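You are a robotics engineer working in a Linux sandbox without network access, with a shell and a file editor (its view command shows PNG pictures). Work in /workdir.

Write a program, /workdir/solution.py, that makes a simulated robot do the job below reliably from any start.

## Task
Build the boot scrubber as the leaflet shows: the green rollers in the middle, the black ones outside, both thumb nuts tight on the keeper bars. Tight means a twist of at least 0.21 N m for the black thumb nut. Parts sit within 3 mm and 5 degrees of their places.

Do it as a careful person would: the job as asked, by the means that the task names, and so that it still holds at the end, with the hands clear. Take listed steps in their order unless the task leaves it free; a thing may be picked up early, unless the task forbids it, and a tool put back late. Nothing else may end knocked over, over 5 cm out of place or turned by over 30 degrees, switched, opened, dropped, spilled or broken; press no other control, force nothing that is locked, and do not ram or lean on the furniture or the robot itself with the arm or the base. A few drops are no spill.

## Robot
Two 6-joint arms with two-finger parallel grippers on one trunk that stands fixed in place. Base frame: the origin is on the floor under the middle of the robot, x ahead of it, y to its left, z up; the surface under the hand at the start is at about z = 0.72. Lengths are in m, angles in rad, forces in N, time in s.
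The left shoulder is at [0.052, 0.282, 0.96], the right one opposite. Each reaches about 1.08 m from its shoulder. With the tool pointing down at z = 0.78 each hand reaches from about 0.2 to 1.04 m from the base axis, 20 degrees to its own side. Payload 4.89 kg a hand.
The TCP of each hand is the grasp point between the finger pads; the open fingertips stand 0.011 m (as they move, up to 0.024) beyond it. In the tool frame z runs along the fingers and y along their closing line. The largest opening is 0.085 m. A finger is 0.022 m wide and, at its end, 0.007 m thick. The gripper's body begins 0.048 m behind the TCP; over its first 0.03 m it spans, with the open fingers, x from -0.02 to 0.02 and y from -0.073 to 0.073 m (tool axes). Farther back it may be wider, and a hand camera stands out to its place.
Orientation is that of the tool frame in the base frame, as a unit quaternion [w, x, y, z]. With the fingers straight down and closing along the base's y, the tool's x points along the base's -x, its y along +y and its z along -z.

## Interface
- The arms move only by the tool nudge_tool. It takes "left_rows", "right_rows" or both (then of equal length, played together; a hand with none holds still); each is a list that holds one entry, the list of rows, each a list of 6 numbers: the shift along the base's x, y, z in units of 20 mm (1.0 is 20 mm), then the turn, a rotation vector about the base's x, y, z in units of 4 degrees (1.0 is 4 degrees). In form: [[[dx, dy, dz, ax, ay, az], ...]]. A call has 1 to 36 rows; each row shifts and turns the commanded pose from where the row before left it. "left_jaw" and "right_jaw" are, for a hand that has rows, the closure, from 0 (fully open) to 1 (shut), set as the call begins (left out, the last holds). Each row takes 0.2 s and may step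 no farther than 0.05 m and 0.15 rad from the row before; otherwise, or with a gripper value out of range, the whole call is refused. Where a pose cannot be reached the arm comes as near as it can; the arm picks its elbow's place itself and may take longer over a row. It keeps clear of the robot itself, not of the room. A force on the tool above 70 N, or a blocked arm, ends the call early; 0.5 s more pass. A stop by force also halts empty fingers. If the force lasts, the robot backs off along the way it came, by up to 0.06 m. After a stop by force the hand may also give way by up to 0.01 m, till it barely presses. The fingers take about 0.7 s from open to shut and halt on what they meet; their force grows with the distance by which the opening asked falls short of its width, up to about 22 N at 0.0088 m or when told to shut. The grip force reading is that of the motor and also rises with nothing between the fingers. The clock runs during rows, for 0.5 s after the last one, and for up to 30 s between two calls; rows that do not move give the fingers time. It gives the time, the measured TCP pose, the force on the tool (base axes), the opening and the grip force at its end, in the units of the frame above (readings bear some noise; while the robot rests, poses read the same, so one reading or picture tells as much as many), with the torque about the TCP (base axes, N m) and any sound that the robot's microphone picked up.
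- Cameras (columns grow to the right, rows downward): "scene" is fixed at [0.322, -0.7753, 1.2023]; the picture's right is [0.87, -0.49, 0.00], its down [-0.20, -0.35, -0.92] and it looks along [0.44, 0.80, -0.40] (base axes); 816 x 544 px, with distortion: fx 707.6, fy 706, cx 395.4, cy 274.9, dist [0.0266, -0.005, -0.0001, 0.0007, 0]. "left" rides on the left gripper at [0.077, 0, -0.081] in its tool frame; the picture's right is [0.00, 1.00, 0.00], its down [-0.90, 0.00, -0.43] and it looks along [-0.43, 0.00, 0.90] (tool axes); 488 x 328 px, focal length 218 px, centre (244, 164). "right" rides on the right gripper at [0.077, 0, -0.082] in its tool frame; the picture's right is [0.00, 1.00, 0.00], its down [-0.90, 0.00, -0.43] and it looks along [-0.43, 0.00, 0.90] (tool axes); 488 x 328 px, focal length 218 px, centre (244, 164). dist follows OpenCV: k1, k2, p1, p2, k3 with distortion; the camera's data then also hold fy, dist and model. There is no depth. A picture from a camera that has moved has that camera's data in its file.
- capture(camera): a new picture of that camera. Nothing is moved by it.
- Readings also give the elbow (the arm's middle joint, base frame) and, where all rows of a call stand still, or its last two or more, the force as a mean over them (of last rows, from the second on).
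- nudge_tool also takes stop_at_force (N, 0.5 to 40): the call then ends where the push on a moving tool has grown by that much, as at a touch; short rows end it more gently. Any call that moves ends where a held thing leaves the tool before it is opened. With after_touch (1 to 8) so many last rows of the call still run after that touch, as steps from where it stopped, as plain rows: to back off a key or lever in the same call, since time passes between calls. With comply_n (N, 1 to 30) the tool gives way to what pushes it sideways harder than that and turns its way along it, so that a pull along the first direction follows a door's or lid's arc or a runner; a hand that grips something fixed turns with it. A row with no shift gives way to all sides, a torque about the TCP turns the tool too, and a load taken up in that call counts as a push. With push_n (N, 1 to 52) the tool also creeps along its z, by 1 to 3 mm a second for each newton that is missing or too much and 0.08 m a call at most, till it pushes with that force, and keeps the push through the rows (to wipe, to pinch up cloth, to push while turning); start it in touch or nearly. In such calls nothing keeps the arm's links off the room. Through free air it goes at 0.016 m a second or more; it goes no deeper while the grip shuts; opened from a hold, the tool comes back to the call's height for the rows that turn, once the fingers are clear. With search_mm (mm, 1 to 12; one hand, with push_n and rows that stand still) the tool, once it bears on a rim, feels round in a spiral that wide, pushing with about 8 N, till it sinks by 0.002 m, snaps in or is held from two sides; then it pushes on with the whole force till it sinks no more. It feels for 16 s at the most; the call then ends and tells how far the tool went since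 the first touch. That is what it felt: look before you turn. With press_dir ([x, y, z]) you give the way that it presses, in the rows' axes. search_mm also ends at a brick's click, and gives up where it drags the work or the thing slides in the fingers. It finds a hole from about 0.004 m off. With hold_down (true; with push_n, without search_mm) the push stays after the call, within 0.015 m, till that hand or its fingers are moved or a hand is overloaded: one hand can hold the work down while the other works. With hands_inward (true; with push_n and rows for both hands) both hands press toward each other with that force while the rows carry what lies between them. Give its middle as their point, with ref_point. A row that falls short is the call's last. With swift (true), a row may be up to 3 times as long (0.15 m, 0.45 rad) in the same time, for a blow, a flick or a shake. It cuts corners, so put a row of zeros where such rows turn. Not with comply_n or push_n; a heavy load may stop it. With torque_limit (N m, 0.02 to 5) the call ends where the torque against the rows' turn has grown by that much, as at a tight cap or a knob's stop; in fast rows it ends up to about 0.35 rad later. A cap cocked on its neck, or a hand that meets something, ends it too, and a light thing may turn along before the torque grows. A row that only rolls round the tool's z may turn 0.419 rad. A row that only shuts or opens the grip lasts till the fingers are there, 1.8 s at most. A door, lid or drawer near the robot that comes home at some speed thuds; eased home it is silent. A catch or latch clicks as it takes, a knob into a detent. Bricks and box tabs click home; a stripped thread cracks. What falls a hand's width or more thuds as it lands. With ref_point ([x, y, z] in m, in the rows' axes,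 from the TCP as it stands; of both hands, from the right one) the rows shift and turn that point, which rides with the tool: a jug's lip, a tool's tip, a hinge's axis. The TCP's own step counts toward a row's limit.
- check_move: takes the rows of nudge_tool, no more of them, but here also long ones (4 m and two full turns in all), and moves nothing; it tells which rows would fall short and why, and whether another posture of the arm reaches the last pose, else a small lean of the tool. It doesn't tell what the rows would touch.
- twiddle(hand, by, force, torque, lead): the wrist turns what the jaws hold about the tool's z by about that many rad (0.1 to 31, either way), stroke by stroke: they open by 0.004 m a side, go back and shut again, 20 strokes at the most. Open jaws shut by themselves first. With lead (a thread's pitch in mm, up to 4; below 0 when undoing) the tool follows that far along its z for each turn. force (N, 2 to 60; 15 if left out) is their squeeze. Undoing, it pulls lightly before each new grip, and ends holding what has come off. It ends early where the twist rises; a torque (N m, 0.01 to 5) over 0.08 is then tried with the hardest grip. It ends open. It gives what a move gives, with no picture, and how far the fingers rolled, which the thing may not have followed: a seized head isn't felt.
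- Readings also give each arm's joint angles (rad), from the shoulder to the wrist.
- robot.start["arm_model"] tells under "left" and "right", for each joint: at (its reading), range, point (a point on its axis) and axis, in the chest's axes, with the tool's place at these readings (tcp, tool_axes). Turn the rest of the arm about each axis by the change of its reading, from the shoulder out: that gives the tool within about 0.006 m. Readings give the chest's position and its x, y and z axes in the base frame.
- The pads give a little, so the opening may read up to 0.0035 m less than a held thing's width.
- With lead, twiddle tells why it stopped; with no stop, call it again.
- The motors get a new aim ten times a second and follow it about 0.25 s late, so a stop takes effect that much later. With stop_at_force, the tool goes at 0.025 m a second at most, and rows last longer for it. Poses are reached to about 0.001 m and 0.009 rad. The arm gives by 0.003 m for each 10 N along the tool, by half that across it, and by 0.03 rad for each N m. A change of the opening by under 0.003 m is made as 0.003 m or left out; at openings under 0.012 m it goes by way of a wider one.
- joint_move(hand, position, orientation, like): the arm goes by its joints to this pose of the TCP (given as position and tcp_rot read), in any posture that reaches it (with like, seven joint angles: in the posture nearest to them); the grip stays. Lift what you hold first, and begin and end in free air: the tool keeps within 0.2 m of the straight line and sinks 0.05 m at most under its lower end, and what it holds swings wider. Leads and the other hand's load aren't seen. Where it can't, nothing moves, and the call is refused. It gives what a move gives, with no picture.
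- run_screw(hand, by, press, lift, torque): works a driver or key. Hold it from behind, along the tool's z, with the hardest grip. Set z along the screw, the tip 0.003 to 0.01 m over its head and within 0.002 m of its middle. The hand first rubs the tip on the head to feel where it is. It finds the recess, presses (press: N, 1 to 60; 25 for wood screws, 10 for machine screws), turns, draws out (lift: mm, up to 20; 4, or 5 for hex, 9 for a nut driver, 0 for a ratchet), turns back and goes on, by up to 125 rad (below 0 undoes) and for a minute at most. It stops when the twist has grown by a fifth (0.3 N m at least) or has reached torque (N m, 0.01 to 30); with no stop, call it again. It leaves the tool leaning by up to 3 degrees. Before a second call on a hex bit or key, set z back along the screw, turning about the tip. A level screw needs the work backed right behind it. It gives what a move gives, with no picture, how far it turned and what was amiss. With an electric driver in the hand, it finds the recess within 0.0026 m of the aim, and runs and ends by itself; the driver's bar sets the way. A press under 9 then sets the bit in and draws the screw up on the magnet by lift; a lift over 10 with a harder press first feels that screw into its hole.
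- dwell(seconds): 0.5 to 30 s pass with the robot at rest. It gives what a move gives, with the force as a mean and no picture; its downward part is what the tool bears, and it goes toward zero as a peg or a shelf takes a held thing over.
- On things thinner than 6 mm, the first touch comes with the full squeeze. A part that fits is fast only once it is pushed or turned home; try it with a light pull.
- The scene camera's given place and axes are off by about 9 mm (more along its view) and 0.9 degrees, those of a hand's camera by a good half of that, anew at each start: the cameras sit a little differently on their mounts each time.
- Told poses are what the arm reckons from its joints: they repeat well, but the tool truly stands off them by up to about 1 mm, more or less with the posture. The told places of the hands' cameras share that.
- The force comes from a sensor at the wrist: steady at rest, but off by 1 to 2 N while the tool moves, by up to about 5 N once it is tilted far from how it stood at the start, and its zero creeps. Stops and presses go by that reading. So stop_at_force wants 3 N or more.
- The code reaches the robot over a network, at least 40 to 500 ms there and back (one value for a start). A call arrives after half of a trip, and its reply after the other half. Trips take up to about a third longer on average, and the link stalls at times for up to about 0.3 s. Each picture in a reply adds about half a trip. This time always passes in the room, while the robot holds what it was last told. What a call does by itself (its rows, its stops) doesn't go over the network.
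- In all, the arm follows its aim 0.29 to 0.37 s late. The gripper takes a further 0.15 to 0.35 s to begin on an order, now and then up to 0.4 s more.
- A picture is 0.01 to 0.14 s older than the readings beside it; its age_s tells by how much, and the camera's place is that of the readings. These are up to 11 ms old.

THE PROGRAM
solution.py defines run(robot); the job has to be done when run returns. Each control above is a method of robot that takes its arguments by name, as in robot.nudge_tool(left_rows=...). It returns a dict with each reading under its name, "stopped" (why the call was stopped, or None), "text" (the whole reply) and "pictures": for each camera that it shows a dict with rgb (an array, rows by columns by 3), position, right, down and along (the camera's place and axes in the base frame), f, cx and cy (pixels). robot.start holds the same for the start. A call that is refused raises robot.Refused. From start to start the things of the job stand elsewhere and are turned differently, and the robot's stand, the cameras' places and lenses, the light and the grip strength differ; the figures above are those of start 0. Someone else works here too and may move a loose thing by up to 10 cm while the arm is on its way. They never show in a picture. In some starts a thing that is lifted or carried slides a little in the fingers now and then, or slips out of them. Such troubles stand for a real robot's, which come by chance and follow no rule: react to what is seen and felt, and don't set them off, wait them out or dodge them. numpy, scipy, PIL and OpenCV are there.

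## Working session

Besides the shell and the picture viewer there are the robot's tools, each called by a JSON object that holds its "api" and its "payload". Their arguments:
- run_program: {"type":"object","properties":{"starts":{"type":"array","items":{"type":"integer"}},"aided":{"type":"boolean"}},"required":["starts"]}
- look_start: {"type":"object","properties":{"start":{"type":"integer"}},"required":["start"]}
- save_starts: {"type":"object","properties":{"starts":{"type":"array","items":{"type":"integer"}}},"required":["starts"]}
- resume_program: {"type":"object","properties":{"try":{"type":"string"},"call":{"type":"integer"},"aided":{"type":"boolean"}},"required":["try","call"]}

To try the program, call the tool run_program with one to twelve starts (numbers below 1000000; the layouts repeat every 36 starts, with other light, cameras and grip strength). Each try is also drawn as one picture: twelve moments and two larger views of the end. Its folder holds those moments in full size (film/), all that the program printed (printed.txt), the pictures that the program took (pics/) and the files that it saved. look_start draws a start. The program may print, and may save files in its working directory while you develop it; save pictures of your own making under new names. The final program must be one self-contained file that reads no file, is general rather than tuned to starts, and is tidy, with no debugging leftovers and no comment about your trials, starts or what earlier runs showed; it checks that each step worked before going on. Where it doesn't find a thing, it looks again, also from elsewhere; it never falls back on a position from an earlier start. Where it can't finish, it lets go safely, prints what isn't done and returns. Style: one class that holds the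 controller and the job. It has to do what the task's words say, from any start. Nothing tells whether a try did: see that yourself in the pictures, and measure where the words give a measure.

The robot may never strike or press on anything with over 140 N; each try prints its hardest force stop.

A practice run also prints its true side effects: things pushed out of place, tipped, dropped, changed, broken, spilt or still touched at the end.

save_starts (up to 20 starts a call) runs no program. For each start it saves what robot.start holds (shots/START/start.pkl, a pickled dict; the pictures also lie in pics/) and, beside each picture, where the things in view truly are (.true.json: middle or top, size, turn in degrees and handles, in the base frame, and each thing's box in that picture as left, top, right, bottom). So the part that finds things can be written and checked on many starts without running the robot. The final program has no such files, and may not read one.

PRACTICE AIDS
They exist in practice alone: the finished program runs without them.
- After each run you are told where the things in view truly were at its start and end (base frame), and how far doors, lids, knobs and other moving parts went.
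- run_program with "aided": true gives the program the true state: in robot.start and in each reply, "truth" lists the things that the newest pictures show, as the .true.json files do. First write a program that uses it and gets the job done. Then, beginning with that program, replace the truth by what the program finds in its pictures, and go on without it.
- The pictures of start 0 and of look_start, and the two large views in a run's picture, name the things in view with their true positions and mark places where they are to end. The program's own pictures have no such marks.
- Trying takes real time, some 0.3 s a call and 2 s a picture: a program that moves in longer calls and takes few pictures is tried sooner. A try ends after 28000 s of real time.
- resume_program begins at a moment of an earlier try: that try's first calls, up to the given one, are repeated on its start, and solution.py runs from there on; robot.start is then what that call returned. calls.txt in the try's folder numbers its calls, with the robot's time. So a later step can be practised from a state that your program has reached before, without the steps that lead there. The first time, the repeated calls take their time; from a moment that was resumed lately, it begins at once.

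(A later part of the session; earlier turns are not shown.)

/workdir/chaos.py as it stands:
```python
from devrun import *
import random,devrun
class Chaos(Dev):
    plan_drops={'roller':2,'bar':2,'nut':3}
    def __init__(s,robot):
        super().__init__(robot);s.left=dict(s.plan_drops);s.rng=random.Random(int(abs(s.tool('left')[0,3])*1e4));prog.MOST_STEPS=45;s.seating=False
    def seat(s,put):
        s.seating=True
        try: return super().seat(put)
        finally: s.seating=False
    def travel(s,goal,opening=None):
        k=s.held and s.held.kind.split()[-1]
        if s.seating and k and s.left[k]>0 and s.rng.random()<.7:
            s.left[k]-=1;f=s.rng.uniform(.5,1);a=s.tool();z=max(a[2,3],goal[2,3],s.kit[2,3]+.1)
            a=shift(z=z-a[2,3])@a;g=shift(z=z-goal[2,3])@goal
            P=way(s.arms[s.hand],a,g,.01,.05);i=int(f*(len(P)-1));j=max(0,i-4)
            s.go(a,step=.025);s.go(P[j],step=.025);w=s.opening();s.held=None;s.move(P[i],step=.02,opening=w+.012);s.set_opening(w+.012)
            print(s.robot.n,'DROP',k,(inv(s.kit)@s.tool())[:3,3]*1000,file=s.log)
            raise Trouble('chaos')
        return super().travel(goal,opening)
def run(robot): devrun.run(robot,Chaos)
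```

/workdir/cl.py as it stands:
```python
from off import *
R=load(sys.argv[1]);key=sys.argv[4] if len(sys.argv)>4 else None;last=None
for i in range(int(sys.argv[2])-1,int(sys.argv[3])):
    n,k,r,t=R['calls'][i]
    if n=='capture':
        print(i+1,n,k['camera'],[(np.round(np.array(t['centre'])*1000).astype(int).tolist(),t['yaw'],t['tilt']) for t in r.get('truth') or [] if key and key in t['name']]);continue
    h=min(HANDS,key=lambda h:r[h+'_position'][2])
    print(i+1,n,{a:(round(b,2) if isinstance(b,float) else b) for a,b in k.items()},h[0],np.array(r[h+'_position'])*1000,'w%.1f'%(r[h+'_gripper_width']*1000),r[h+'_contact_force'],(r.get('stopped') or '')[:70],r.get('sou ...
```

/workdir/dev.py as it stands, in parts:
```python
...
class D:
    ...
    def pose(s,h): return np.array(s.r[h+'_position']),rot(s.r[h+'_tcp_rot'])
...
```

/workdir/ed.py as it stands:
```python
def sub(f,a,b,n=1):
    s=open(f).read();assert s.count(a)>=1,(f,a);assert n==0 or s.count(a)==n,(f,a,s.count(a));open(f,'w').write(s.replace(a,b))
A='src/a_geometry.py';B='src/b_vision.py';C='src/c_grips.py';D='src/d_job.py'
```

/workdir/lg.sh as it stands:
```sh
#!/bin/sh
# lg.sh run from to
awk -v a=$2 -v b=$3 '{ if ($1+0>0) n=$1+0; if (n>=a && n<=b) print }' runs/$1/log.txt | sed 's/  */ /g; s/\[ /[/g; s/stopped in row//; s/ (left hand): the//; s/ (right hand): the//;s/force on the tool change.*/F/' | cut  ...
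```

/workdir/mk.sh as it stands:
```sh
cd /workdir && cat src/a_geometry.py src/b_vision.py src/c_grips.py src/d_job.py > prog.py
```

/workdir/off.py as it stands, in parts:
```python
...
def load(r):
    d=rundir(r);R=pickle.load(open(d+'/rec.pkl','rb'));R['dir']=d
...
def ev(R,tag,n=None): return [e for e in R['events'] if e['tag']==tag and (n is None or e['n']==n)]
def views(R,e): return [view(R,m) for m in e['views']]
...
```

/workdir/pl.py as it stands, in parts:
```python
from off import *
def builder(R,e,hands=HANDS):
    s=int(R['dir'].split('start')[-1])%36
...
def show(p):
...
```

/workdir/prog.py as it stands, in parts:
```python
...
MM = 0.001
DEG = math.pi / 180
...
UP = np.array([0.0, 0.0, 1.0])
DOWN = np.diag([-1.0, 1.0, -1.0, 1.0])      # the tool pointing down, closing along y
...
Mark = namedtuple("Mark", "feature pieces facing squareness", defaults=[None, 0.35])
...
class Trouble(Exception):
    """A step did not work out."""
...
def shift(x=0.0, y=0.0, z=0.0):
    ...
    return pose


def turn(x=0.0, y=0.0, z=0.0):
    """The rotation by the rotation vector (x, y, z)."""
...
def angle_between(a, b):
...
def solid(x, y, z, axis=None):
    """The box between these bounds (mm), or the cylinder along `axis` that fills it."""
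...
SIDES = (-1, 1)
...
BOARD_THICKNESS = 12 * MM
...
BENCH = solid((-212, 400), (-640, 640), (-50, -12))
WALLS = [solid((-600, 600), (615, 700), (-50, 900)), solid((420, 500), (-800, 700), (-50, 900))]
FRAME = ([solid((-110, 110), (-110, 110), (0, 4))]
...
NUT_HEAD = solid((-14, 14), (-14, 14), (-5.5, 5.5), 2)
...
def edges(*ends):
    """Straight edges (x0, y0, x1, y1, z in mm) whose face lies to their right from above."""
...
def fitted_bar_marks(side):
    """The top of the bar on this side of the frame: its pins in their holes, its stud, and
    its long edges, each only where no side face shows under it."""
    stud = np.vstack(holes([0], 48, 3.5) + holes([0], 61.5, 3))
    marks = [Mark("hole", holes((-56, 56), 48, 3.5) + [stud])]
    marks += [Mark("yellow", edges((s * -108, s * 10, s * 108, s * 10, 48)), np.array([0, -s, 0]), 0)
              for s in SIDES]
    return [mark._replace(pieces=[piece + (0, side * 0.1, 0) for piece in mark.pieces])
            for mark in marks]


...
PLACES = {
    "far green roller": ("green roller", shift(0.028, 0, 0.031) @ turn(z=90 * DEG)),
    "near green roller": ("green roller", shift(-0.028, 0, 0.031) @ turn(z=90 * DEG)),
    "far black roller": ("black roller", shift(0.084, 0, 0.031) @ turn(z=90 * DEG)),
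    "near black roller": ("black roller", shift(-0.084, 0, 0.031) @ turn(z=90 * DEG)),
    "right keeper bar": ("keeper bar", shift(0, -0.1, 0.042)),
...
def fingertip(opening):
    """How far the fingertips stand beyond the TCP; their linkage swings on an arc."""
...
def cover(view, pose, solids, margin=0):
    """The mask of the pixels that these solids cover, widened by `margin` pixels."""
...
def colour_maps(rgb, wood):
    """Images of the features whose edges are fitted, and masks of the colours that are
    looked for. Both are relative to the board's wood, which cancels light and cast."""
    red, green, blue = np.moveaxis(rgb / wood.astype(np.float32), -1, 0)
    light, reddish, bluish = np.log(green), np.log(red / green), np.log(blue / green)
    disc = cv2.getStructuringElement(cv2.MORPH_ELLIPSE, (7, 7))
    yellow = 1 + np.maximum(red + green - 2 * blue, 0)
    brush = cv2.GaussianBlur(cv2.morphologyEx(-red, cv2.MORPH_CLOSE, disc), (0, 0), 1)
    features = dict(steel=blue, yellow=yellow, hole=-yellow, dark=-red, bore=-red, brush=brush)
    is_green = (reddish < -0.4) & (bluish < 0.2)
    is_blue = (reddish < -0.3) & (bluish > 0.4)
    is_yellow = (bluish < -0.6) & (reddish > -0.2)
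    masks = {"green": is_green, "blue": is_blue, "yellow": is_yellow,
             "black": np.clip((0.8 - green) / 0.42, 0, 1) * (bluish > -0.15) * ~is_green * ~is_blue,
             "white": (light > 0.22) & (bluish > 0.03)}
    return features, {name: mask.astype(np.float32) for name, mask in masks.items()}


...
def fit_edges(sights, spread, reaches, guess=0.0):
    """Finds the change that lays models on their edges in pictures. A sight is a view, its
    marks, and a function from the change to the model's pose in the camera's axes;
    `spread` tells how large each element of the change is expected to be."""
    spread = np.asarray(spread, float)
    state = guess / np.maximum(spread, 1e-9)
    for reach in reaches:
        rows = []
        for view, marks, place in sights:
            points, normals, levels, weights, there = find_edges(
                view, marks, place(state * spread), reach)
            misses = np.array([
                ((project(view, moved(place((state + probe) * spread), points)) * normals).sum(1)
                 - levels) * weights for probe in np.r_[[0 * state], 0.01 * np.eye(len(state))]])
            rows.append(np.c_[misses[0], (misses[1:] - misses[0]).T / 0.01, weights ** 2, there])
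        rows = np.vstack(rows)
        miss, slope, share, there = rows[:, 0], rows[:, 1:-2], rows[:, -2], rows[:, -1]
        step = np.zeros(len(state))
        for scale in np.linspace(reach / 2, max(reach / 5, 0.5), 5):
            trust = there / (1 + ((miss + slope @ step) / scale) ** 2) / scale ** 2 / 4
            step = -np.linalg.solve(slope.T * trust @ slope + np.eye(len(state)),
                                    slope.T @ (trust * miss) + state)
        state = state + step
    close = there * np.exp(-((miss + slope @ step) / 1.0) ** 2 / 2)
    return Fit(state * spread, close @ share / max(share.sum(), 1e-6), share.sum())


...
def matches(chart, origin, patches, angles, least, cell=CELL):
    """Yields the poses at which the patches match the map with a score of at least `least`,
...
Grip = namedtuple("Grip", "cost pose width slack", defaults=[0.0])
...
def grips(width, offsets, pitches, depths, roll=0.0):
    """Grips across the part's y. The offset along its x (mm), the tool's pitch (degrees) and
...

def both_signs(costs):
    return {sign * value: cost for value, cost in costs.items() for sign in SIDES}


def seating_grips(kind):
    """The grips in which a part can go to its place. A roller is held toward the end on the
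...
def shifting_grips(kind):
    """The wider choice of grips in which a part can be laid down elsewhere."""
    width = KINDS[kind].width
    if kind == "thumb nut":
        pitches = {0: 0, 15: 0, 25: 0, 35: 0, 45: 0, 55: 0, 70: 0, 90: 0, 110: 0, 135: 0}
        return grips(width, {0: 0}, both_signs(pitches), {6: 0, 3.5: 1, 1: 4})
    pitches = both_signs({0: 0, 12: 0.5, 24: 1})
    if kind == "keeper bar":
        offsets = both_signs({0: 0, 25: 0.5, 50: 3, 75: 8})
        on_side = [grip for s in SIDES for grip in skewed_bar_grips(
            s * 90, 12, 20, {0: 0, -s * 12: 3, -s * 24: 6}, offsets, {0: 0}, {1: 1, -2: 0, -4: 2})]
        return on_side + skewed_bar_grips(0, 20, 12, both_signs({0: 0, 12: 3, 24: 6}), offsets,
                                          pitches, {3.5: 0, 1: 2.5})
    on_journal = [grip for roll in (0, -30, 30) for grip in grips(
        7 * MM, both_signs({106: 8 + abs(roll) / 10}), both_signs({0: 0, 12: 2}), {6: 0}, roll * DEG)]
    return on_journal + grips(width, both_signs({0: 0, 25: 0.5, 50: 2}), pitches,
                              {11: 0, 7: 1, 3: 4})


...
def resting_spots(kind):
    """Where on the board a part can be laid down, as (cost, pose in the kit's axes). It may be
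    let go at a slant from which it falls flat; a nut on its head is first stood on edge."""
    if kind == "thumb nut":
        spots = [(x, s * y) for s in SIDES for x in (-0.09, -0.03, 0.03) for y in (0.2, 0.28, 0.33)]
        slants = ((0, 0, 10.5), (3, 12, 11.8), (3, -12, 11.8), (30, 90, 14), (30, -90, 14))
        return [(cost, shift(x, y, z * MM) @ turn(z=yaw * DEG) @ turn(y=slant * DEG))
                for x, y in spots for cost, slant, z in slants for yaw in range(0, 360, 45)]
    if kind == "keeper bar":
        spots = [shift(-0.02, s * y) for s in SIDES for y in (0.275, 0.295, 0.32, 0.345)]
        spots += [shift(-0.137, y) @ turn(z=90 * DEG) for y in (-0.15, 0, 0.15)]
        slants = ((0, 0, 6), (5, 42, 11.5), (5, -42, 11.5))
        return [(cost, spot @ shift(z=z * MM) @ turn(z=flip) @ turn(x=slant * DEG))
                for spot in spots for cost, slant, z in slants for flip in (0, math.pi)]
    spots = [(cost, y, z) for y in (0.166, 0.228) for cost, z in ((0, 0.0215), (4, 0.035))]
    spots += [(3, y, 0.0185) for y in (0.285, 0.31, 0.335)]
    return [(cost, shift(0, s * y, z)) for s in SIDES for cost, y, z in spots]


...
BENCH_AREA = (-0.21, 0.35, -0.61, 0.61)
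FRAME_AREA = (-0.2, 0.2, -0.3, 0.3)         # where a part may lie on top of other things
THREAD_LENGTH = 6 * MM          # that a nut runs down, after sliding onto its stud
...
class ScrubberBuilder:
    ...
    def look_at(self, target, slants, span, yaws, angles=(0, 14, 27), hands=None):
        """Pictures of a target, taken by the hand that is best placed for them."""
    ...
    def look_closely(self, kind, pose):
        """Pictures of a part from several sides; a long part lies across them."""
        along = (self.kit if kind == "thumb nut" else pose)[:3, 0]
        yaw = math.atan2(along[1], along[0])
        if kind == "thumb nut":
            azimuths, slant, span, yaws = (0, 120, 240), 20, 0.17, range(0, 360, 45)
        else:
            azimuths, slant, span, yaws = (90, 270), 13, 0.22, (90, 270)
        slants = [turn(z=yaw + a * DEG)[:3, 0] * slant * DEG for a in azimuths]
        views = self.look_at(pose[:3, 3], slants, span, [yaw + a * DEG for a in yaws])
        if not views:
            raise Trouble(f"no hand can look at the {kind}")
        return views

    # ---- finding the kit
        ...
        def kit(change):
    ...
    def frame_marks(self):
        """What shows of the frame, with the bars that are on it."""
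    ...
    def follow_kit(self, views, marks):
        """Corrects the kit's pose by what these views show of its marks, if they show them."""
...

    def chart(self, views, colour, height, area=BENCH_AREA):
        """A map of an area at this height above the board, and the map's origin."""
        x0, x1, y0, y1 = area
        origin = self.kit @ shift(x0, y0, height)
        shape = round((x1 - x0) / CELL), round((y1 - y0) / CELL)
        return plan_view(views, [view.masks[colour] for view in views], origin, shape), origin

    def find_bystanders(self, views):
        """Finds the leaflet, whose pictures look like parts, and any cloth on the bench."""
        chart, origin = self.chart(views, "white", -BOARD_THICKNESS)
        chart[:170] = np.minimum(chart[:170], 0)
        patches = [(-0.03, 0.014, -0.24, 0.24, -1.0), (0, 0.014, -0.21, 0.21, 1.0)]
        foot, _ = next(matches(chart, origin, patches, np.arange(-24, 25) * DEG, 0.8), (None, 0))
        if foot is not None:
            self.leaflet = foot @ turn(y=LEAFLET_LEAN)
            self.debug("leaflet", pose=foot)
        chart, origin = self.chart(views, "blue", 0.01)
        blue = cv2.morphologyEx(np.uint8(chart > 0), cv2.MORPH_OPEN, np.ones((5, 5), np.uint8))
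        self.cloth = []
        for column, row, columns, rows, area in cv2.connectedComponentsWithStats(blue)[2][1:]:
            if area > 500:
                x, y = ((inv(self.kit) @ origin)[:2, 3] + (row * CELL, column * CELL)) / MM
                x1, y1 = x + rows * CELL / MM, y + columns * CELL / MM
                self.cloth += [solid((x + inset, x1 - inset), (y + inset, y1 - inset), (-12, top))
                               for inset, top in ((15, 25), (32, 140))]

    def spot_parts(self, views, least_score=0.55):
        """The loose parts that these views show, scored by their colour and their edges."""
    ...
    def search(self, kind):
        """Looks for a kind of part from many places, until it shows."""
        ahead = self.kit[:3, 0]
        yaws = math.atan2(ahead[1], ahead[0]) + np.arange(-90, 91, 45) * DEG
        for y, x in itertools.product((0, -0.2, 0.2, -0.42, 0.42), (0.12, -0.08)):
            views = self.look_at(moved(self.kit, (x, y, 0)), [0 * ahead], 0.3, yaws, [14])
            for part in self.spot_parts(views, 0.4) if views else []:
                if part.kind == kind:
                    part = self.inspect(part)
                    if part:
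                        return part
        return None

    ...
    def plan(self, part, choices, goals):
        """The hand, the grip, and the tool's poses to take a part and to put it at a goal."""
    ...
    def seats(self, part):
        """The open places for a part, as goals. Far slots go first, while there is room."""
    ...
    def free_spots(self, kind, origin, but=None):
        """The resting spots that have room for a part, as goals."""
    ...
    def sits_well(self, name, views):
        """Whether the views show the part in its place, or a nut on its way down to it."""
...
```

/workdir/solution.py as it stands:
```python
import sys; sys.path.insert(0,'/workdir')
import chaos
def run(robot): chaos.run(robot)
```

View /workdir/v1.png

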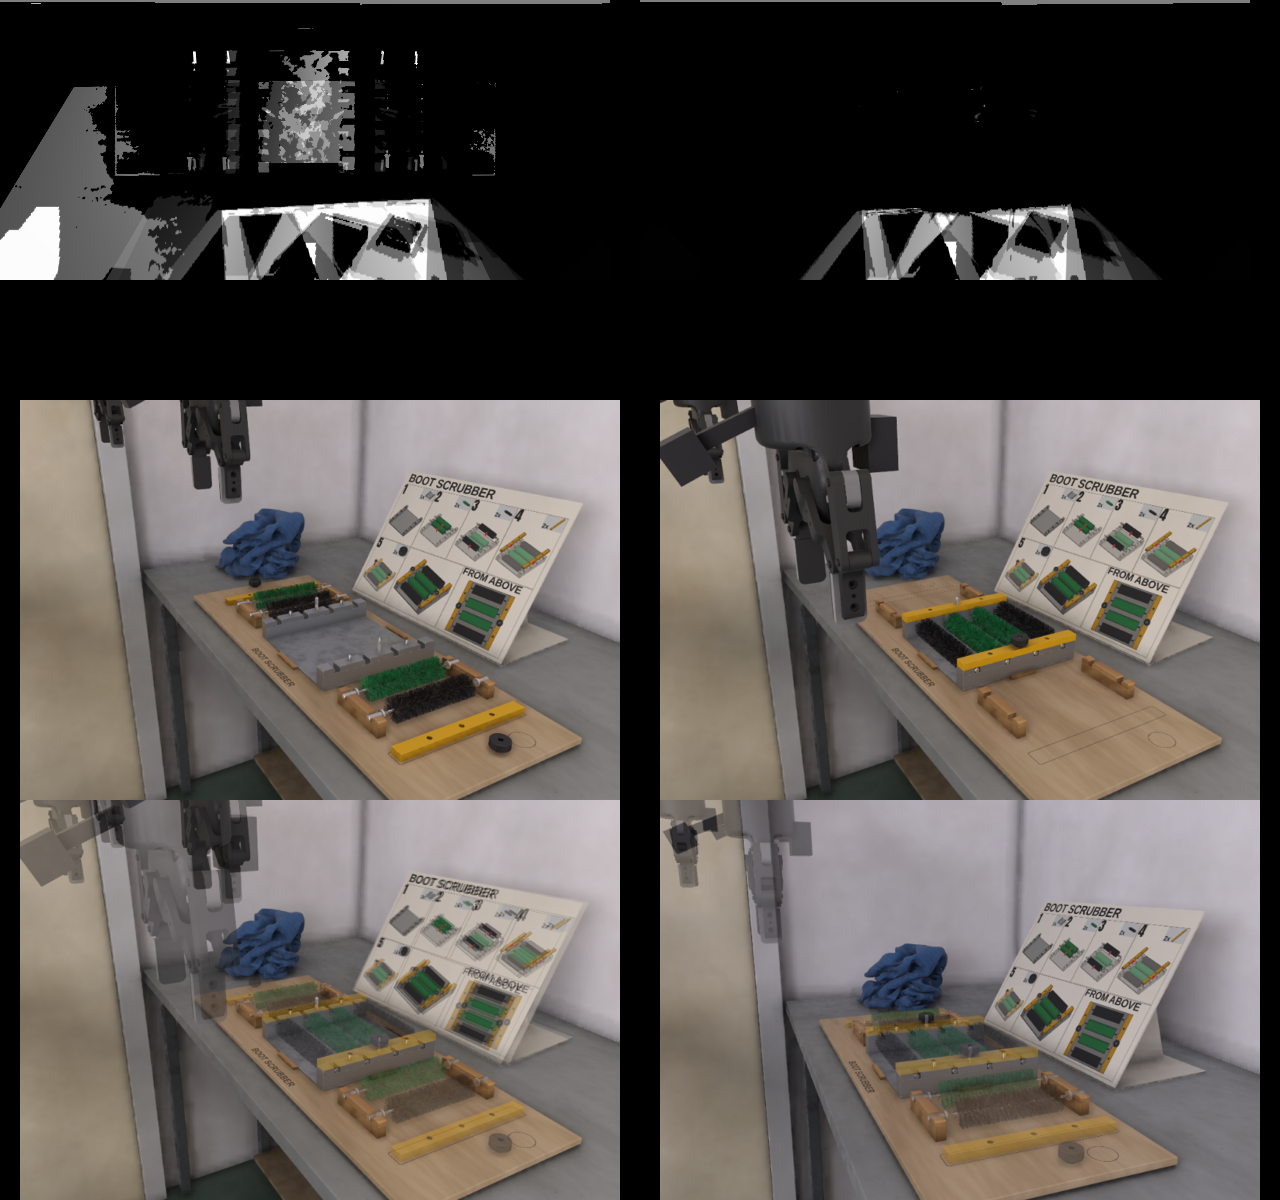

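```bash
cd /workdir && sh lg.sh 025_start61 1742 1857 200 | grep -v 'sits\|follow'; cat > t1.py <<'E'
from pl import *
for run,ns in(('025_start61',(61,265,834)),('025_start55',(None,)),('022_start21',(None,))):
  R=load(run)
  for n in ns:
    e=ev(R,'survey',n)[-1]
    for m in e['views']: m['leaflet']=None
    L=ev(R,'survey')[0]['snap']['leaflet']
    for v in views(R,e):
        a=cover(v,L,[solid((0,1),(-200,200),(3,10))])&(v.free>0);b=cover(v,L@turn(y=-LEAFLET_LEAN),[solid((-30,-8),(-200,200),(0,.1))])&(v.free>0)
        w=v.meta['wood'];f=lambda m:np.log(np.median(v.rgb[m],0)/w).round(2).tolist() if m.sum()>20 else None
        print(run,e['n'],v.meta['hand'][0],w.round(),'leaf',f(a),'bench',f(b))
E
python3 t1.py
```

```text
1742 t3861 r leaflet [208. 154.] 4
1742 t3861 r survey th[222 -101 6]s1.41; th[220 -74 7]s1.30; th[343 -77 12]s1.34; th[342 -47 12]s1.25; th[6 144 55]s0.87; th[-52 132 55]s0.65
1773 t3939 r inspect thumb nut m0.25 n74 d[-0.4 0.7 -0.1][-0.5 -0.2 0. ] share 0.33 err[297.9 58.1 -44.8] tilt 90/0
1783 t3970 r inspect thumb nut m0.25 n81 d[1.8 -0.9 -1.5][0.6 -4.9 0. ] share 0.36 err[299.5 66.3 -65. ] tilt 35/0
1835 t4132 l inspect thumb nut m0.93 n98 d[0. -0. 0.][-0. 0. 0.] share 0.97 err[-0. -0. 1.1] tilt 180/180
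1835 >> Trying again: no grip reaches the thumb nut.
1857 t4179 r leaflet [216. 38.] 2
1857 t4179 r survey th[10 140 6]s1.13
025_start61 61 l [168. 143. 114.] leaf [0.15000000596046448, 0.27000001072883606, 0.4399999976158142] bench [-0.30000001192092896, -0.15000000596046448, 0.03999999910593033]
025_start61 61 l [140. 118.  94.] leaf [0.3199999928474426, 0.46000000834465027, 0.6299999952316284] bench [-0.15000000596046448, 0.009999999776482582, 0.20999999344348907]
025_start61 61 r [145. 121.  98.] leaf [0.11999999731779099, 0.23999999463558197, 0.41999998688697815] bench [-0.3700000047683716, -0.23000000417232513, -0.009999999776482582]
025_start61 61 r [129. 106.  87.] leaf [0.25, 0.3799999952316284, 0.550000011920929] bench [-0.25, -0.09000000357627869, 0.10999999940395355]
025_start61 265 l [165. 140. 112.] leaf [0.09000000357627869, 0.20000000298023224, 0.3700000047683716] bench [-0.36000001430511475, -0.2199999988079071, -0.019999999552965164]
025_start61 265 l [164. 139. 110.] leaf [0.12999999523162842, 0.25, 0.41999998688697815] bench [-0.3199999928474426, -0.17000000178813934, 0.029999999329447746]
025_start61 265 r [152. 127. 103.] leaf [0.019999999552965164, 0.14000000059604645, 0.30000001192092896] bench [-0.41999998688697815, -0.2800000011920929, -0.07000000029802322]
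025_start61 265 r [144. 121.  98.] leaf [0.07000000029802322, 0.1899999976158142, 0.36000001430511475] bench [-0.4000000059604645, -0.25999999046325684, -0.05000000074505806]
025_start61 834 l [182. 156. 125.] leaf [0.029999999329447746, 0.14000000059604645, 0.30000001192092896] bench [-0.4000000059604645, -0.27000001072883606, -0.07999999821186066]
025_start61 834 l [164. 140. 111.] leaf [0.03999999910593033, 0.15000000596046448, 0.3100000023841858] bench [-0.38999998569488525, -0.25999999046325684, -0.05999999865889549]
025_start61 834 r [171. 143. 118.] leaf [-0.019999999552965164, 0.09000000357627869, 0.23999999463558197] bench [-0.46000000834465027, -0.33000001311302185, -0.12999999523162842]
025_start61 834 r [157. 131. 107.] leaf [0.009999999776482582, 0.10999999940395355, 0.27000001072883606] bench [-0.44999998807907104, -0.3100000023841858, -0.10999999940395355]
025_start55 1159 l [173. 141. 111.] leaf [0.07999999821186066, 0.1899999976158142, 0.3499999940395355] bench [-0.3499999940395355, -0.20999999344348907, -0.009999999776482582]
025_start55 1159 l [147. 119.  94.] leaf [0.10000000149011612, 0.2199999988079071, 0.38999998569488525] bench [-0.33000001311302185, -0.18000000715255737, 0.019999999552965164]
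025_start55 1159 r [156. 127. 100.] leaf [-0.009999999776482582, 0.10999999940395355, 0.2800000011920929] bench [-0.4099999964237213, -0.25999999046325684, -0.05999999865889549]
025_start55 1159 r [153. 124.  98.] leaf [0.05000000074505806, 0.17000000178813934, 0.3400000035762787] bench [-0.3799999952316284, -0.23999999463558197, -0.03999999910593033]
022_start21 61 l [148. 127. 103.] leaf [0.12999999523162842, 0.25999999046325684, 0.4399999976158142] bench [-0.2800000011920929, -0.12999999523162842, 0.07999999821186066]
022_start21 61 l [128. 109.  89.] leaf [0.28999999165534973, 0.4300000071525574, 0.5899999737739563] bench [-0.12999999523162842, 0.029999999329447746, 0.23999999463558197]
022_start21 61 r [158. 137. 112.] leaf [0.05000000074505806, 0.18000000715255737, 0.36000001430511475] bench [-0.4000000059604645, -0.25, -0.03999999910593033]
022_start21 61 r [130. 111.  91.] leaf [0.20000000298023224, 0.3400000035762787, 0.5199999809265137] bench [-0.25999999046325684, -0.09000000357627869, 0.11999999731779099]
```

```bash
cd /workdir && cat > t1.py <<'E'
from pl import *
import random
patches = [(-0.03, 0.014, -0.24, 0.24, -1.0), (0, 0.014, -0.21, 0.21, 1.0)]
strip=solid((140,180),(-330,330),(-12,-12))
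ds=sorted(glob.glob('runs/022*')+glob.glob('runs/025*')+glob.glob('runs/020*')+glob.glob('runs/021*'))[int(sys.argv[1])::2]
for d in ds:
  R=load(d[5:]);E=ev(R,'survey');o=[]
  for e in ([E[0],E[-1]] if len(E)>1 else E)+([x for x in E if x['n']==834]):
    for m in e['views']: m['leaflet']=None
    vs=views(R,e);b=builder(R,e)
    for k in(None,1.18,1.25):
        if k:
            for v in vs:
                blue=v.features['steel'];v.masks['white']=np.float32(blue>k*np.median(blue[cover(v,b.kit,[strip])]))
        c,og=b.chart(vs,'white',-BOARD_THICKNESS);c[:170]=np.minimum(c[:170],0)
        f,s=next(matches(c,og,patches,np.arange(-24,25)*DEG,.3));f=inv(b.kit)@f
        o.append(f"{s:.2f}@{f[0,3]*1000:.0f},{f[1,3]*1000:.0f},{math.atan2(f[1,0],f[0,0])/DEG:.0f}")
    o.append('|')
  print(d[5:],' '.join(o),flush=True)
E
(python3 t1.py 0 > o1.txt &); python3 t1.py 1; sleep 6; cat o1.txt
```

```text
020_start22 1.65@258,22,1 1.73@256,32,2 1.80@258,20,2 |
020_start3 1.48@242,38,-9 1.77@240,36,-9 1.70@242,38,-9 | 0.84@262,38,-9 1.73@242,42,-9 1.58@242,38,-9 |
020_start6 1.62@214,30,13 1.66@212,34,14 1.71@214,30,13 |
020_start9 1.76@256,-24,3 1.69@254,-8,3 1.78@256,-22,3 | 1.54@260,-24,1 1.67@254,-20,3 1.75@254,-18,3 |
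021_start17 1.74@224,-52,7 1.70@222,-38,7 1.80@224,-52,7 | 1.24@234,-52,3 1.64@224,-48,7 1.67@226,-54,6 |
021_start20 1.68@228,-54,-0 1.69@228,-40,-0 1.73@228,-52,-0 | 1.26@236,-56,-3 1.68@228,-44,-0 1.69@230,-54,-1 |
022_start25 1.64@198,42,3 1.76@196,58,3 1.82@198,42,3 |
022_start27 1.70@246,-50,3 1.70@246,-42,3 1.78@246,-48,3 |
022_start29 1.50@226,38,-10 1.80@224,34,-10 1.76@226,38,-10 |
025_start42 1.69@214,30,14 1.67@212,38,14 1.69@214,30,14 | 1.20@220,32,11 1.63@210,46,13 1.62@212,38,13 |
025_start61 1.67@198,42,3 1.77@196,58,3 1.82@198,42,3 | 1.01@216,38,2 1.72@204,54,5 1.72@206,38,5 | 0.84@208,154,4 1.73@196,60,3 1.73@198,42,3 |
020_start10 1.68@260,-12,-3 1.71@260,0,-3 1.77@260,-12,-3 | 1.43@266,-12,-5 1.68@260,-4,-3 1.72@260,-12,-3 |
020_start24 1.43@210,50,-6 1.78@208,50,-5 1.72@208,48,-5 |
020_start5 1.68@238,-56,2 1.69@238,-52,2 1.78@238,-56,2 |
020_start8 1.59@224,50,4 1.74@222,64,4 1.81@224,50,4 | 1.28@232,48,2 1.74@222,64,4 1.76@224,50,4 |
021_start12 1.43@212,-26,-10 1.77@210,-30,-10 1.74@212,-26,-10 | 1.01@220,-28,-11 1.77@210,-28,-10 1.68@210,-28,-10 |
021_start19 1.51@214,-44,-8 1.74@214,-42,-8 1.76@214,-44,-8 | 1.11@220,-46,-10 1.75@212,-44,-8 1.70@212,-46,-8 |
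022_start21 1.46@216,-30,-11 1.81@216,-26,-11 1.79@216,-28,-11 |
022_start26 1.73@250,-40,1 1.67@250,-30,1 1.74@250,-38,1 | 1.28@260,-38,-2 1.63@250,-24,1 1.64@252,-26,0 |
022_start28 1.62@216,56,2 1.74@214,66,2 1.73@216,56,2 |
022_start33 1.59@226,-14,-3 1.81@224,-14,-3 1.84@224,-14,-3 |
025_start55 1.60@212,-46,-8 1.76@212,-44,-8 1.77@212,-46,-8 | 1.14@220,-50,-10 1.75@212,-46,-8 1.74@212,-50,-8 |
025_start69 1.66@224,-12,-3 1.79@224,-4,-3 1.82@224,-14,-3 | 1.07@232,-14,-5 1.75@224,-6,-3 1.74@224,-14,-3 |
```

```bash
cd /workdir && cat > e6.py <<'E'
from ed import *
sub(B,''' * ~is_green * ~is_blue,
             "white": (light > 0.22) & (bluish > 0.03)}''',''' * ~is_green * ~is_blue}''')
sub(B,'''    light, reddish, bluish = np.log(green), np.log(red / green), np.log(blue / green)''','''    reddish, bluish = np.log(red / green), np.log(blue / green)''')
sub(A,'''WALLS = [''','''BARE_BENCH = solid((140, 180), (-330, 330), (-12, -12))      # between board and leaflet
WALLS = [''')
sub(D,'''    def chart(self, views, colour, height, area=BENCH_AREA):
        """A map of an area at this height above the board, and the map's origin."""''','''    def chart(self, views, colour, height, area=BENCH_AREA):
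        """A map of a colour in an area at this height above the board, and the map's origin."""''')
sub(D,'''        chart, origin = self.chart(views, "white", -BOARD_THICKNESS)
        chart[:170] = np.minimum(chart[:170], 0)
''','''        for view in views:
            blue, bench = view.rgb[..., 2], cover(view, self.kit, [BARE_BENCH])
            white = blue > 1.27 * np.median(blue[bench] if bench.any() else blue)
            view.masks["white"] = white.astype(np.float32)
        chart, origin = self.chart(views, "white", -BOARD_THICKNESS, BEHIND_BOARD)
''')
sub(D,'''np.arange(-24, 25) * DEG, 0.8), (None, 0))''','''np.arange(-24, 25) * DEG, 1.1), (None, 0))''')
sub(D,'''FRAME_AREA = ''','''BEHIND_BOARD = (0.116, 0.37, -0.61, 0.61)
FRAME_AREA = ''')
sub(C,'''        pitches = {0: 0, 15: 0, 25: 0, 35: 0, 45: 0, 55: 0, 70: 0, 90: 0, 110: 0, 135: 0}
        return grips(width, {0: 0}, both_signs(pitches), {6: 0, 3.5: 1, 1: 4})
''','''        pitches = dict.fromkeys((0, 15, 25, 35, 45, 55, 70, 90, 110, 165, 180), 0)
        return (grips(width, {0: 0}, both_signs(pitches), {6: 0, 3.5: 1, 1: 4})
                + [corner_grip(s * lean) for s in SIDES for lean in (30, 37, 45, 53)])
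''')
sub(C,'''def both_signs(costs):''','''def corner_grip(lean):
    """A grip on a nut that lies on its head. The tool leans by so many degrees, and the low
    corners of the pads hold the head's rim."""
    width = 2 * NUT_HEAD.half[1]
    return Grip(0, turn(y=math.pi) @ shift(z=-3 * MM) @ turn(y=lean * DEG)
                @ shift(-math.copysign(11 * MM, lean), 0, fingertip(width)) @ DOWN, width)


def both_signs(costs):''')
sub(C,'''    let go at a slant from which it falls flat; a nut on its head is first stood on edge."""''','''    let go at a slant from which it falls flat. A nut on its head is first stood on edge, or if
    there is no room for that, only brought into the open."""''')
sub(C,'''        slants = ((0, 0, 10.5), (3, 12, 11.8), (3, -12, 11.8), (30, 90, 14), (30, -90, 14))
''','''        slants = ((0, 0, 10.5), (3, 12, 11.8), (3, -12, 11.8), (30, 90, 14), (30, -90, 14),
                  (70, 180, 5.5))
''')
sub(D,'''        views = self.look_at(pose[:3, 3], slants, span, [yaw + a * DEG for a in yaws])
        if not views:
            raise Trouble(f"no hand can look at the {kind}")
        return views
''','''        return self.look_at(pose[:3, 3], slants, span, [yaw + a * DEG for a in yaws])
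''')
sub(B,'''        rows = []
        for view, marks, place in sights:''','''        rows = [np.zeros((0, len(state) + 3))]
        for view, marks, place in sights:''')
sub(D,'''            for part in self.spot_parts(views, 0.4) if views else []:''','''            for part in self.spot_parts(views, 0.4):''')
sub(A,'''    marks += [Mark("yellow", edges((s * -108, s * 10, s * 108, s * 10, 48)), np.array([0, -s, 0]), 0)
              for s in SIDES]''','''    marks += [Mark("yellow", edges((s * -108, s * 10, s * 108, s * 10, 48)), (0, -s, 0), 0)
              for s in SIDES]''')
sub(C,'''    on_journal = [grip for roll in (0, -30, 30) for grip in grips(
        7 * MM, both_signs({106: 8 + abs(roll) / 10}), both_signs({0: 0, 12: 2}), {6: 0}, roll * DEG)]
''','''    on_journal = [grip for roll, cost in both_signs({0: 8, 30: 11}).items() for grip in grips(
        7 * MM, both_signs({106: cost}), both_signs({0: 0, 12: 2}), {6: 0}, roll * DEG)]
''')
E
python3 e6.py && sh mk.sh; awk 'length>100{print FILENAME": "FNR}' src/*.py
cat > t6.py <<'E'
from pl import *
R=load(sys.argv[1]);e=ev(R,'survey')[-1]
for m in e['views']: m['leaflet']=None
vs=views(R,e);b=builder(R,e);b.leaflet=None;b.find_bystanders(vs);print((inv(b.kit)@b.leaflet)[:3,3]*1000,b.spot_parts([]),b.sits_well('left thumb nut',[]),b.follow_kit([],b.frame_marks()))
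b.fitted={k for k in PLACES if 'nut' not in k}
for x,y,z,t in[(10,140,5.5,180),(45,-167,5.5,180),(0,-132,5.5,180),(70,-128,5.5,180),(-75,130,5.5,180),(75,200,5.5,180),(-30,200,5.5,180),(30,-280,5.5,180),(100,400,-6.5,180),(170,-300,-6.5,180),(128,0,5.5,180),(-135,0,5.5,180),(30,280,14,90),(10,132,14,90),(0,-132,10.5,0),(100,-129,10.5,0),(152,100,-1.5,0)]:
  for yaw in((0,90,180,270) if t==90 else (0,)):
    part=SimpleNamespace(kind='thumb nut',pose=b.kit@shift(x*MM,y*MM,z*MM)@turn(z=yaw*DEG)@turn(y=t*DEG),score=2);b.loose=[part];t0=time.time()
    p=b.plan(part,seating_grips(part.kind),b.seats(part)) if t==0 else SimpleNamespace(cost=math.inf)
    if p.cost==math.inf: p=b.plan(part,shifting_grips(part.kind),b.free_spots(part.kind,part.pose[:3,3],part))
    print((x,y,t,yaw),show(p),'' if p.cost==math.inf else '-> %s tilt %.0f'%((inv(b.kit)@p.put.note[0])[:2,3]*1000,angle_between(p.put.note[0][:3,2],UP)/DEG),'%.0fs'%(time.time()-t0),flush=True)
E
(python3 t6.py 025_start55 > o1.txt &); python3 t6.py 025_start61; sleep 5; cat o1.txt | cut -c1-60
```

```text
[206.  40. -12.] [] False False
(10, 140, 180, 0) left 43.1 grip[-12.5   0.  -20.2] w28 pitch53 take c7.2 w44 z[-11.7 -44.2 -34.5] put c35.3 w37 lean37 None -> [ 30. 200.] tilt 90 4s
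(45, -167, 180, 0) right 42.7 grip[-12.5   0.  -20.2] w28 pitch53 take c7.4 w44 z[ 11.7  44.2 -34.5] put c35.3 w37 lean37 None -> [  30. -200.] tilt 90 4s
(0, -132, 180, 0) right 42.7 grip[-12.5   0.  -20.2] w28 pitch53 take c7.3 w44 z[ -0.1  45.8 -34.5] put c35.4 w37 lean37 None -> [  30. -200.] tilt 90 5s
(70, -128, 180, 0) right 55.0 grip[-12.5   0.  -20.2] w28 pitch53 take c19.5 w38 z[-12.   44.2 -34.5] put c35.4 w37 lean37 None -> [  30. -200.] tilt 90 4s
(-75, 130, 180, 0) left 72.0 grip[ -0.    0.  -20.4] w28 pitch0 take c0.3 w44 z[  0.    0.  -57.3] put c70.3 w37 lean0 None -> [-30. 200.] tilt 180 5s
(75, 200, 180, 0) left 71.7 grip[ -0.    0.  -20.4] w28 pitch0 take c0.0 w44 z[  0.    0.  -57.3] put c70.1 w37 lean0 None -> [ 30. 200.] tilt 180 2s
(-30, 200, 180, 0) left 42.8 grip[-12.5   0.  -20.2] w28 pitch53 take c7.2 w44 z[-22.8 -39.7 -34.5] put c35.2 w37 lean37 None -> [-30. 200.] tilt 90 3s
(30, -280, 180, 0) right 42.4 grip[-12.5   0.  -20.2] w28 pitch53 take c7.2 w44 z[-12.   44.2 -34.5] put c35.2 w37 lean37 None -> [  30. -280.] tilt 90 3s
(100, 400, 180, 0) left 43.3 grip[-12.5   0.  -20.2] w28 pitch53 take c7.3 w44 z[ -0.1  45.8 -34.5] put c35.5 w37 lean37 None -> [ 30. 330.] tilt 90 2s
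(170, -300, 180, 0) right 43.2 grip[-12.5   0.  -20.2] w28 pitch53 take c7.6 w44 z[ 22.8  39.7 -34.5] put c35.6 w37 lean37 None -> [  30. -330.] tilt 90 1s
(128, 0, 180, 0) left 76.8 grip[  2.4   0.  -23.2] w28 pitch-30 take c3.3 w44 z[ 28.6   0.1 -49.6] put c72.9 w37 lean30 None -> [ 30. 200.] tilt 180 1s
(-135, 0, 180, 0) right 43.0 grip[ 12.5   0.  -20.2] w28 pitch-53 take c7.1 w44 z[ 44.2  12.  -34.5] put c36.0 w37 lean37 None -> [ -30. -200.] tilt 90 4s
(30, 280, 90, 0) left 17.7 grip[-19.2   0.    7. ] w28 pitch70 take c1.4 w44 z[-19.6  -0.1 -53.8] put c14.7 w37 lean58 None -> [-90. 330.] tilt 12 1s
(30, 280, 90, 90) left 12.6 grip[-16.7   0.   11.7] w28 pitch55 take c3.3 w44 z[  0.1 -32.9 -46.9] put c7.7 w37 lean43 None -> [ 30. 280.] tilt 12 1s
(30, 280, 90, 180) left 12.6 grip[14.4  0.  14.4] w28 pitch-45 take c5.1 w44 z[ 40.5   0.1 -40.5] put c6.0 w37 lean33 None -> [ 30. 280.] tilt 12 1s
(30, 280, 90, 270) left 12.6 grip[-14.4   0.   14.4] w28 pitch45 take c5.3 w44 z[ -0.1  40.5 -40.5] put c5.7 w37 lean33 None -> [ 30. 280.] tilt 12 1s
(10, 132, 90, 0) left 48.5 grip[-22.9   0.    0. ] w28 pitch90 take c13.8 w38 z[  0.1 -28.6 -49.6] put c30.2 w37 lean0 None -> [ 30. 200.] tilt 90 1s
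(10, 132, 90, 90) left 12.8 grip[-14.4   0.   14.4] w28 pitch45 take c5.4 w44 z[  0.1 -40.5 -40.5] put c5.9 w37 lean33 None -> [ 30. 200.] tilt 12 2s
(10, 132, 90, 180) left 48.5 grip[22.9  0.   0. ] w28 pitch-90 take c13.8 w38 z[  0.1 -28.6 -49.6] put c30.2 w37 lean0 None -> [ 30. 200.] tilt 90 2s
(10, 132, 90, 270) left 30.0 grip[-19.2   0.    7. ] w28 pitch70 take c13.6 w44 z[ -0.1  19.6 -53.8] put c15.0 w37 lean58 None -> [-90. 330.] tilt 12 2s
(0, -132, 0, 0) right 0.4 grip[ 0.   0.  17.9] w28 pitch0 take c0.3 w44 z[  0.    0.  -57.3] put c0.1 w37 lean0 right thumb nut -> [   0. -100.] tilt 0 0s
(100, -129, 0, 0) right 3.2 grip[-2.5  0.  17.7] w28 pitch8 take c1.7 w44 z[ -0.    8.  -56.7] put c0.5 w37 lean8 right thumb nut -> [   0. -100.] tilt 0 0s
(152, 100, 0, 0) left 5.5 grip[-4.6  0.  17.3] w28 pitch15 take c1.0 w44 z[ 14.8   0.  -55.3] put c1.0 w37 lean15 left thumb nut -> [  0. 100.] tilt 0 0s
[214. -46. -12.] [] False False
(10, 140, 180, 0) left 43.1 grip[-12.5   0.  -20.2] w28 pitc
(45, -167, 180, 0) right 42.6 grip[-12.5   0.  -20.2] w28 pi
(0, -132, 180, 0) right 42.6 grip[-12.5   0.  -20.2] w28 pit
(70, -128, 180, 0) right 54.1 grip[-12.5   0.  -20.2] w28 pi
(-75, 130, 180, 0) right 71.5 grip[ -0.    0.  -20.4] w28 pi
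(75, 200, 180, 0) left 71.7 grip[ -0.    0.  -20.4] w28 pitc
(-30, 200, 180, 0) left 42.8 grip[-12.5   0.  -20.2] w28 pit
(30, -280, 180, 0) right 42.2 grip[-12.5   0.  -20.2] w28 pi
(100, 400, 180, 0) left 43.2 grip[-12.5   0.  -20.2] w28 pit
(170, -300, 180, 0) right 43.1 grip[-12.5   0.  -20.2] w28 p
(128, 0, 180, 0) right 76.3 grip[  2.4   0.  -23.2] w28 pitc
(-135, 0, 180, 0) right 42.9 grip[ 12.5   0.  -20.2] w28 pit
(30, 280, 90, 0) left 12.3 grip[-16.7   0.   11.7] w28 pitch
(30, 280, 90, 90) left 17.4 grip[19.2  0.   7. ] w28 pitch-7
```

```bash
cd /workdir && printf "import sys; sys.path.insert(0,'/workdir')\nimport devrun\ndef run(robot): devrun.run(robot, resume=('025_start61', 731))\n" > solution.py
```

```text
(no output)
```

{"api": "resume_program", "payload": {"try": "025_start61", "call": 731, "aided": true}}

```text
start 61: the program ran to its end; ended at 2256 s after 188 calls; force stops 0; side effects: none; picture: runs/026_start61/film.png
truly, at the start (base frame, m): black brush roller middle [0.823, 0.206, 0.754], turned 0.0 degrees; green brush roller middle [0.823, 0.268, 0.754], turned 0.0 degrees; green brush roller middle [0.823, -0.126, 0.754], turned 0.0 degrees; black brush roller middle [0.823, -0.188, 0.754], turned 0.0 degrees; yellow keeper bar middle [0.823, 0.33, 0.738], turned -90.0 degrees; yellow keeper bar middle [0.823, -0.25, 0.738], turned -90.0 degrees; black thumb nut middle [0.81, 0.401, 0.74], turned 159.0 degrees; black thumb nut middle [0.841, -0.3, 0.74], turned 27.0 degrees; boot scrubber frame middle [0.823, 0.04, 0.763], turned -90.0 degrees; boot scrubber kit board middle [0.813, 0.04, 0.739], turned -90.0 degrees
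truly, at the end (base frame, m): black brush roller middle [0.738, 0.039, 0.763], turned -90.0 degrees; green brush roller middle [0.851, 0.04, 0.763], turned 90.0 degrees; green brush roller middle [0.795, 0.039, 0.763], turned 90.0 degrees; black brush roller middle [0.907, 0.041, 0.763], turned -90.0 degrees; yellow keeper bar middle [0.823, 0.14, 0.774], turned -90.0 degrees; yellow keeper bar middle [0.823, -0.061, 0.774], turned -90.0 degrees; black thumb nut middle [0.823, 0.14, 0.788], turned 110.0 degrees; black thumb nut middle [0.823, -0.06, 0.788], turned -23.0 degrees
['26 >> Trying again: the thumb nut slipped out of the fingers.', '71 >> A thumb nut was laid handier.', '88 >> Trying again: the thumb nut slipped out of the fingers.', '132 >> A thumb nut was laid handier.', '188 >> Built; both thumb nuts bore 0.28 N m.'] 8 {'r': 0.28, 'l': 0.28}
```

```bash
cd /workdir && sh lg.sh 026_start61 0 400 170 | grep -v 'sits\|follow'
```

```text
 14 t1685 l inspect thumb nut m0.94 n145 d[0. -0. 0.][0. 0.1 0. ] share 0.97 err[-0.2 0.2 1.2] tilt 179/180
 20 t1707 l pre thumb nut m0.89 n33 d[0.3 -0.7 -0. ][-0. -0. -0.] share 0.96 err[0.1 0.8 1.2] tilt 179/180
 plan 42.5 grip[-12.5 0. -20.2] pitch53 take c7.1 w44 lean53 put c35.3 w37 lean37 None
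 26 >> Trying again: the thumb nut slipped out of the fingers.
 49 t1765 r leaflet [198. 42.] 3
 49 t1765 r survey th[44 176 5]s1.84
 59 t1794 l inspect thumb nut m0.98 n146 d[0. -0. 0.][-0. -0. 0.] share 0.94 err[0.1 -0.8 1.1] tilt 179/180
 63 t1814 l pre thumb nut m0.99 n33 d[-0.5 -1.1 0.1][0. 0. -0.] share 0.88 err[-0.3 0.3 1. ] tilt 179/180
 plan 42.6 grip[-12.5 0. -20.2] pitch53 take c7.4 w44 lean53 put c35.2 w37 lean37 None
 71 >> A thumb nut was laid handier.
 80 t1856 l inspect thumb nut m0.96 n105 d[-0. 0. -0.][-0. -0. 0.] share 0.87 err[0.6 -0.6 1.2] tilt 90/90
 83 t1866 l pre thumb nut m0.92 n32 d[0.6 0.2 0.4][-0. -0. 0.] share 0.86 err[1. -0.4 0.7] tilt 90/90
 plan 18.5 grip[-21.5 0. 7.8] pitch70 take c2.4 w44 lean25 put c12.1 w37 lean58 None
 88 >> Trying again: the thumb nut slipped out of the fingers.
111 t1917 r leaflet [198. 42.] 3
111 t1917 r survey th[40 196 12]s1.33
121 t1947 l inspect thumb nut m0.96 n107 d[-0. 0. -0.][0.1 -0.1 0. ] share 0.87 err[0.2 0.3 1.3] tilt 90/90
124 t1958 l pre thumb nut m0.97 n32 d[0.2 -0.1 0.4][-0. -0. 0.] share 0.88 err[0.6 0.2 1.1] tilt 90/90
 plan 18.8 grip[-21.5 0. 7.8] pitch70 take c2.8 w44 lean25 put c12.1 w37 lean58 None
132 >> A thumb nut was laid handier.
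141 t1997 l inspect thumb nut m0.96 n144 d[-0. -0. -0.][0.8 -3.1 0. ] share 0.92 err[0.3 -0.7 1.1] tilt 1/0
144 t2006 l pre thumb nut m0.98 n33 d[-0.4 0.1 -0. ][-0. -0. 0.] share 0.90 err[-0.1 -0.6 1.1] tilt 1/0
 plan 0.8 grip[0. 0. 17.9] pitch0 take c0.0 w44 lean1 put c0.8 w37 lean0 left thumb nut
151 t2020 l held thumb nut m0.93 n34 d[-0.1 -0.2 0.5][0. -0.4 -0. ] err[-0. -0.7 1. ] tilt 1/5 other 0.94 [-0.1 -0.2 0.4] -1 start err[0.1 -0.6 0.5] tilt 0/5
156 t2027 l entry left thumb nut
157 t2030 l insert thumb nut h0.7 F[-0.8, -1.6, 1.4] T[0.14, -0.24, -0.03] w28.0 g35.0  11 F
157 t2030 l seated left thumb nut
171 t2126 l twiddle left thumb nut h4.2 F[-1.2, -0.8, 0.0] T[0.11, -0.18, 0.0] w41.3 g0.0 rolled 18.5
172 t2190 l twiddle left thumb nut h2.5 F[-1.6, -1.6, 0.1] T[0.21, -0.24, 0.01] w41.3 g0.0 rolled 15.708
173 t2226 l twiddle left thumb nut h2.0 F[-0.9, -0.6, 0.4] T[0.09, -0.13, 0.02] w41.3 g0.0 the twist at the wrist rose to the torque asked for rolled 3.508
176 t2231 l bears 0.28 h1.5 F[-0.9, -0.5, 0.2] T[0.11, -0.14, -0.15] w27.5 g34.7  3 torque grew by the amount 
188 >> Built; both thumb nuts bore 0.28 N m.
cpu 42
```

```bash
cd /workdir && python3 cl.py 026_start61 20 28 nut | cut -c1-220; python3 cl.py 026_start61 63 71 nut| cut -c1-150; python3 cl.py 026_start61 83 89 nut | cut -c1-220; python3 cl.py 026_start61 124 132 nut | cut -c1-150
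```

```text
20 capture left [([832, 180, 740], 178.0, 180), ([823, -60, 788], -23.0, 0)]
21 nudge_tool {} l [842.8 223.7 782.7] w44.5 [-0.5, -2.2, 3.8]  
22 nudge_tool {'stop_at_force': 6} l [835.3 193.1 758.5] w44.5 [-1.0, -1.9, 3.8]  
23 nudge_tool {'left_jaw': 1.0} l [835.3 193.1 758.7] w27.2 [-1.1, -2.4, 4.0]  
24 nudge_tool {'stop_at_force': 15} l [835.2 193.  803.7] w27.2 [-1.2, -2.1, 3.3]  
25 nudge_tool {} l [834.2 217.4 799. ] w0.0 [0.2, -2.4, 2.1] stopped in row 12 (left hand): the held thing left the tool; the comma 
26 dwell {'seconds': 1.0} l [834.2 217.3 799. ] w0.0 [0.3, -2.4, 2.1]  
27 nudge_tool {} l [823.4 238.9 843. ] w0.0 [0.4, -2.1, 2.4]  
28 nudge_tool {'left_jaw': 0.0} l [802.6  47.8 903.9] w85.3 [-0.3, -0.9, 0.4]  
63 capture left [([867, 216, 740], 164.0, 180), ([823, -60, 788], -23.0, 0)]
64 nudge_tool {} l [854.1 259.3 783.1] w44.0 [0.6, -2.8, 3.7]  
65 nudge_tool {'stop_at_force': 6} l [863.6 228.3 759.1] w44.0 [0.5, -2.7, 4.1]  
66 nudge_tool {'left_jaw': 1.0} l [863.5 228.3 759. ] w28.0 [0.7, -2.9, 4.1]  
67 nudge_tool {'stop_at_force': 15} l [863.3 228.1 803.6] w28.0 [0.8, -2.9, 3.5]  
68 nudge_tool {} l [832.2 240.2 794.6] w28.0 [1.3, -2.6, 0.8]  
69 nudge_tool {'stop_at_force': 4} l [833.4 238.8 759.3] w28.0 [1.5, -2.1, 2.1] stopped in row 14 (left hand): the force on the tool changed by as muc
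70 nudge_tool {'left_jaw': 0.57} l [833.3 238.8 759.3] w36.7 [1.5, -2.4, 1.2]  
71 nudge_tool {} l [800.3 239.5 803. ] w36.7 [1.5, -2.5, 0.0]  
83 capture left [([852, 238, 746], 90.0, 90), ([823, -60, 788], -23.0, 0)]
84 nudge_tool {} l [877.  252.4 804.1] w44.5 [-1.9, -0.7, 1.8]  
85 nudge_tool {'stop_at_force': 6} l [864.  243.8 767.6] w44.5 [-2.6, -0.9, 1.9]  
86 nudge_tool {'left_jaw': 1.0} l [864.  243.7 768.1] w27.2 [-1.9, -1.1, 3.0]  
87 nudge_tool {'stop_at_force': 15} l [864.1 244.2 792.1] w0.0 [-1.9, -1.0, 1.1] stopped in row 6 (left hand): the held thing left the tool; the comman 
88 dwell {'seconds': 1.0} l [864.  244.2 792.3] w0.0 [-2.1, -0.9, 0.8]  
89 nudge_tool {} l [881.  256.1 837.1] w0.0 [-2.2, -1.2, 1.6]  
124 capture left [([856, 236, 746], 87.0, 90), ([823, -60, 788], -23.0, 0)]
125 nudge_tool {} l [879.7 250.1 803.3] w44.0 [-1.7, -0.7, 1.3]  
126 nudge_tool {'stop_at_force': 6} l [868.3 241.3 769. ] w44.0 [-2.6, -0.2, 1.2]  
127 nudge_tool {'left_jaw': 1.0} l [868.3 241.3 769. ] w26.5 [-2.3, 0.1, 1.5]  
128 nudge_tool {'stop_at_force': 15} l [868.7 241.3 813.9] w26.5 [-1.7, -0.6, 0.8]  
129 nudge_tool {} l [713.  370.2 792.7] w26.5 [2.5, -4.1, 0.7]  
130 nudge_tool {'stop_at_force': 4} l [714.8 368.7 758. ] w26.5 [1.6, -3.7, 2.3] stopped in row 15 (left hand): the force on the tool changed by as mu
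131 nudge_tool {'left_jaw': 0.57} l [714.7 368.7 758. ] w36.7 [1.6, -3.8, 1.3]  
132 nudge_tool {} l [668.  368.7 786.8] w36.7 [2.4, -3.6, 1.1]  
```

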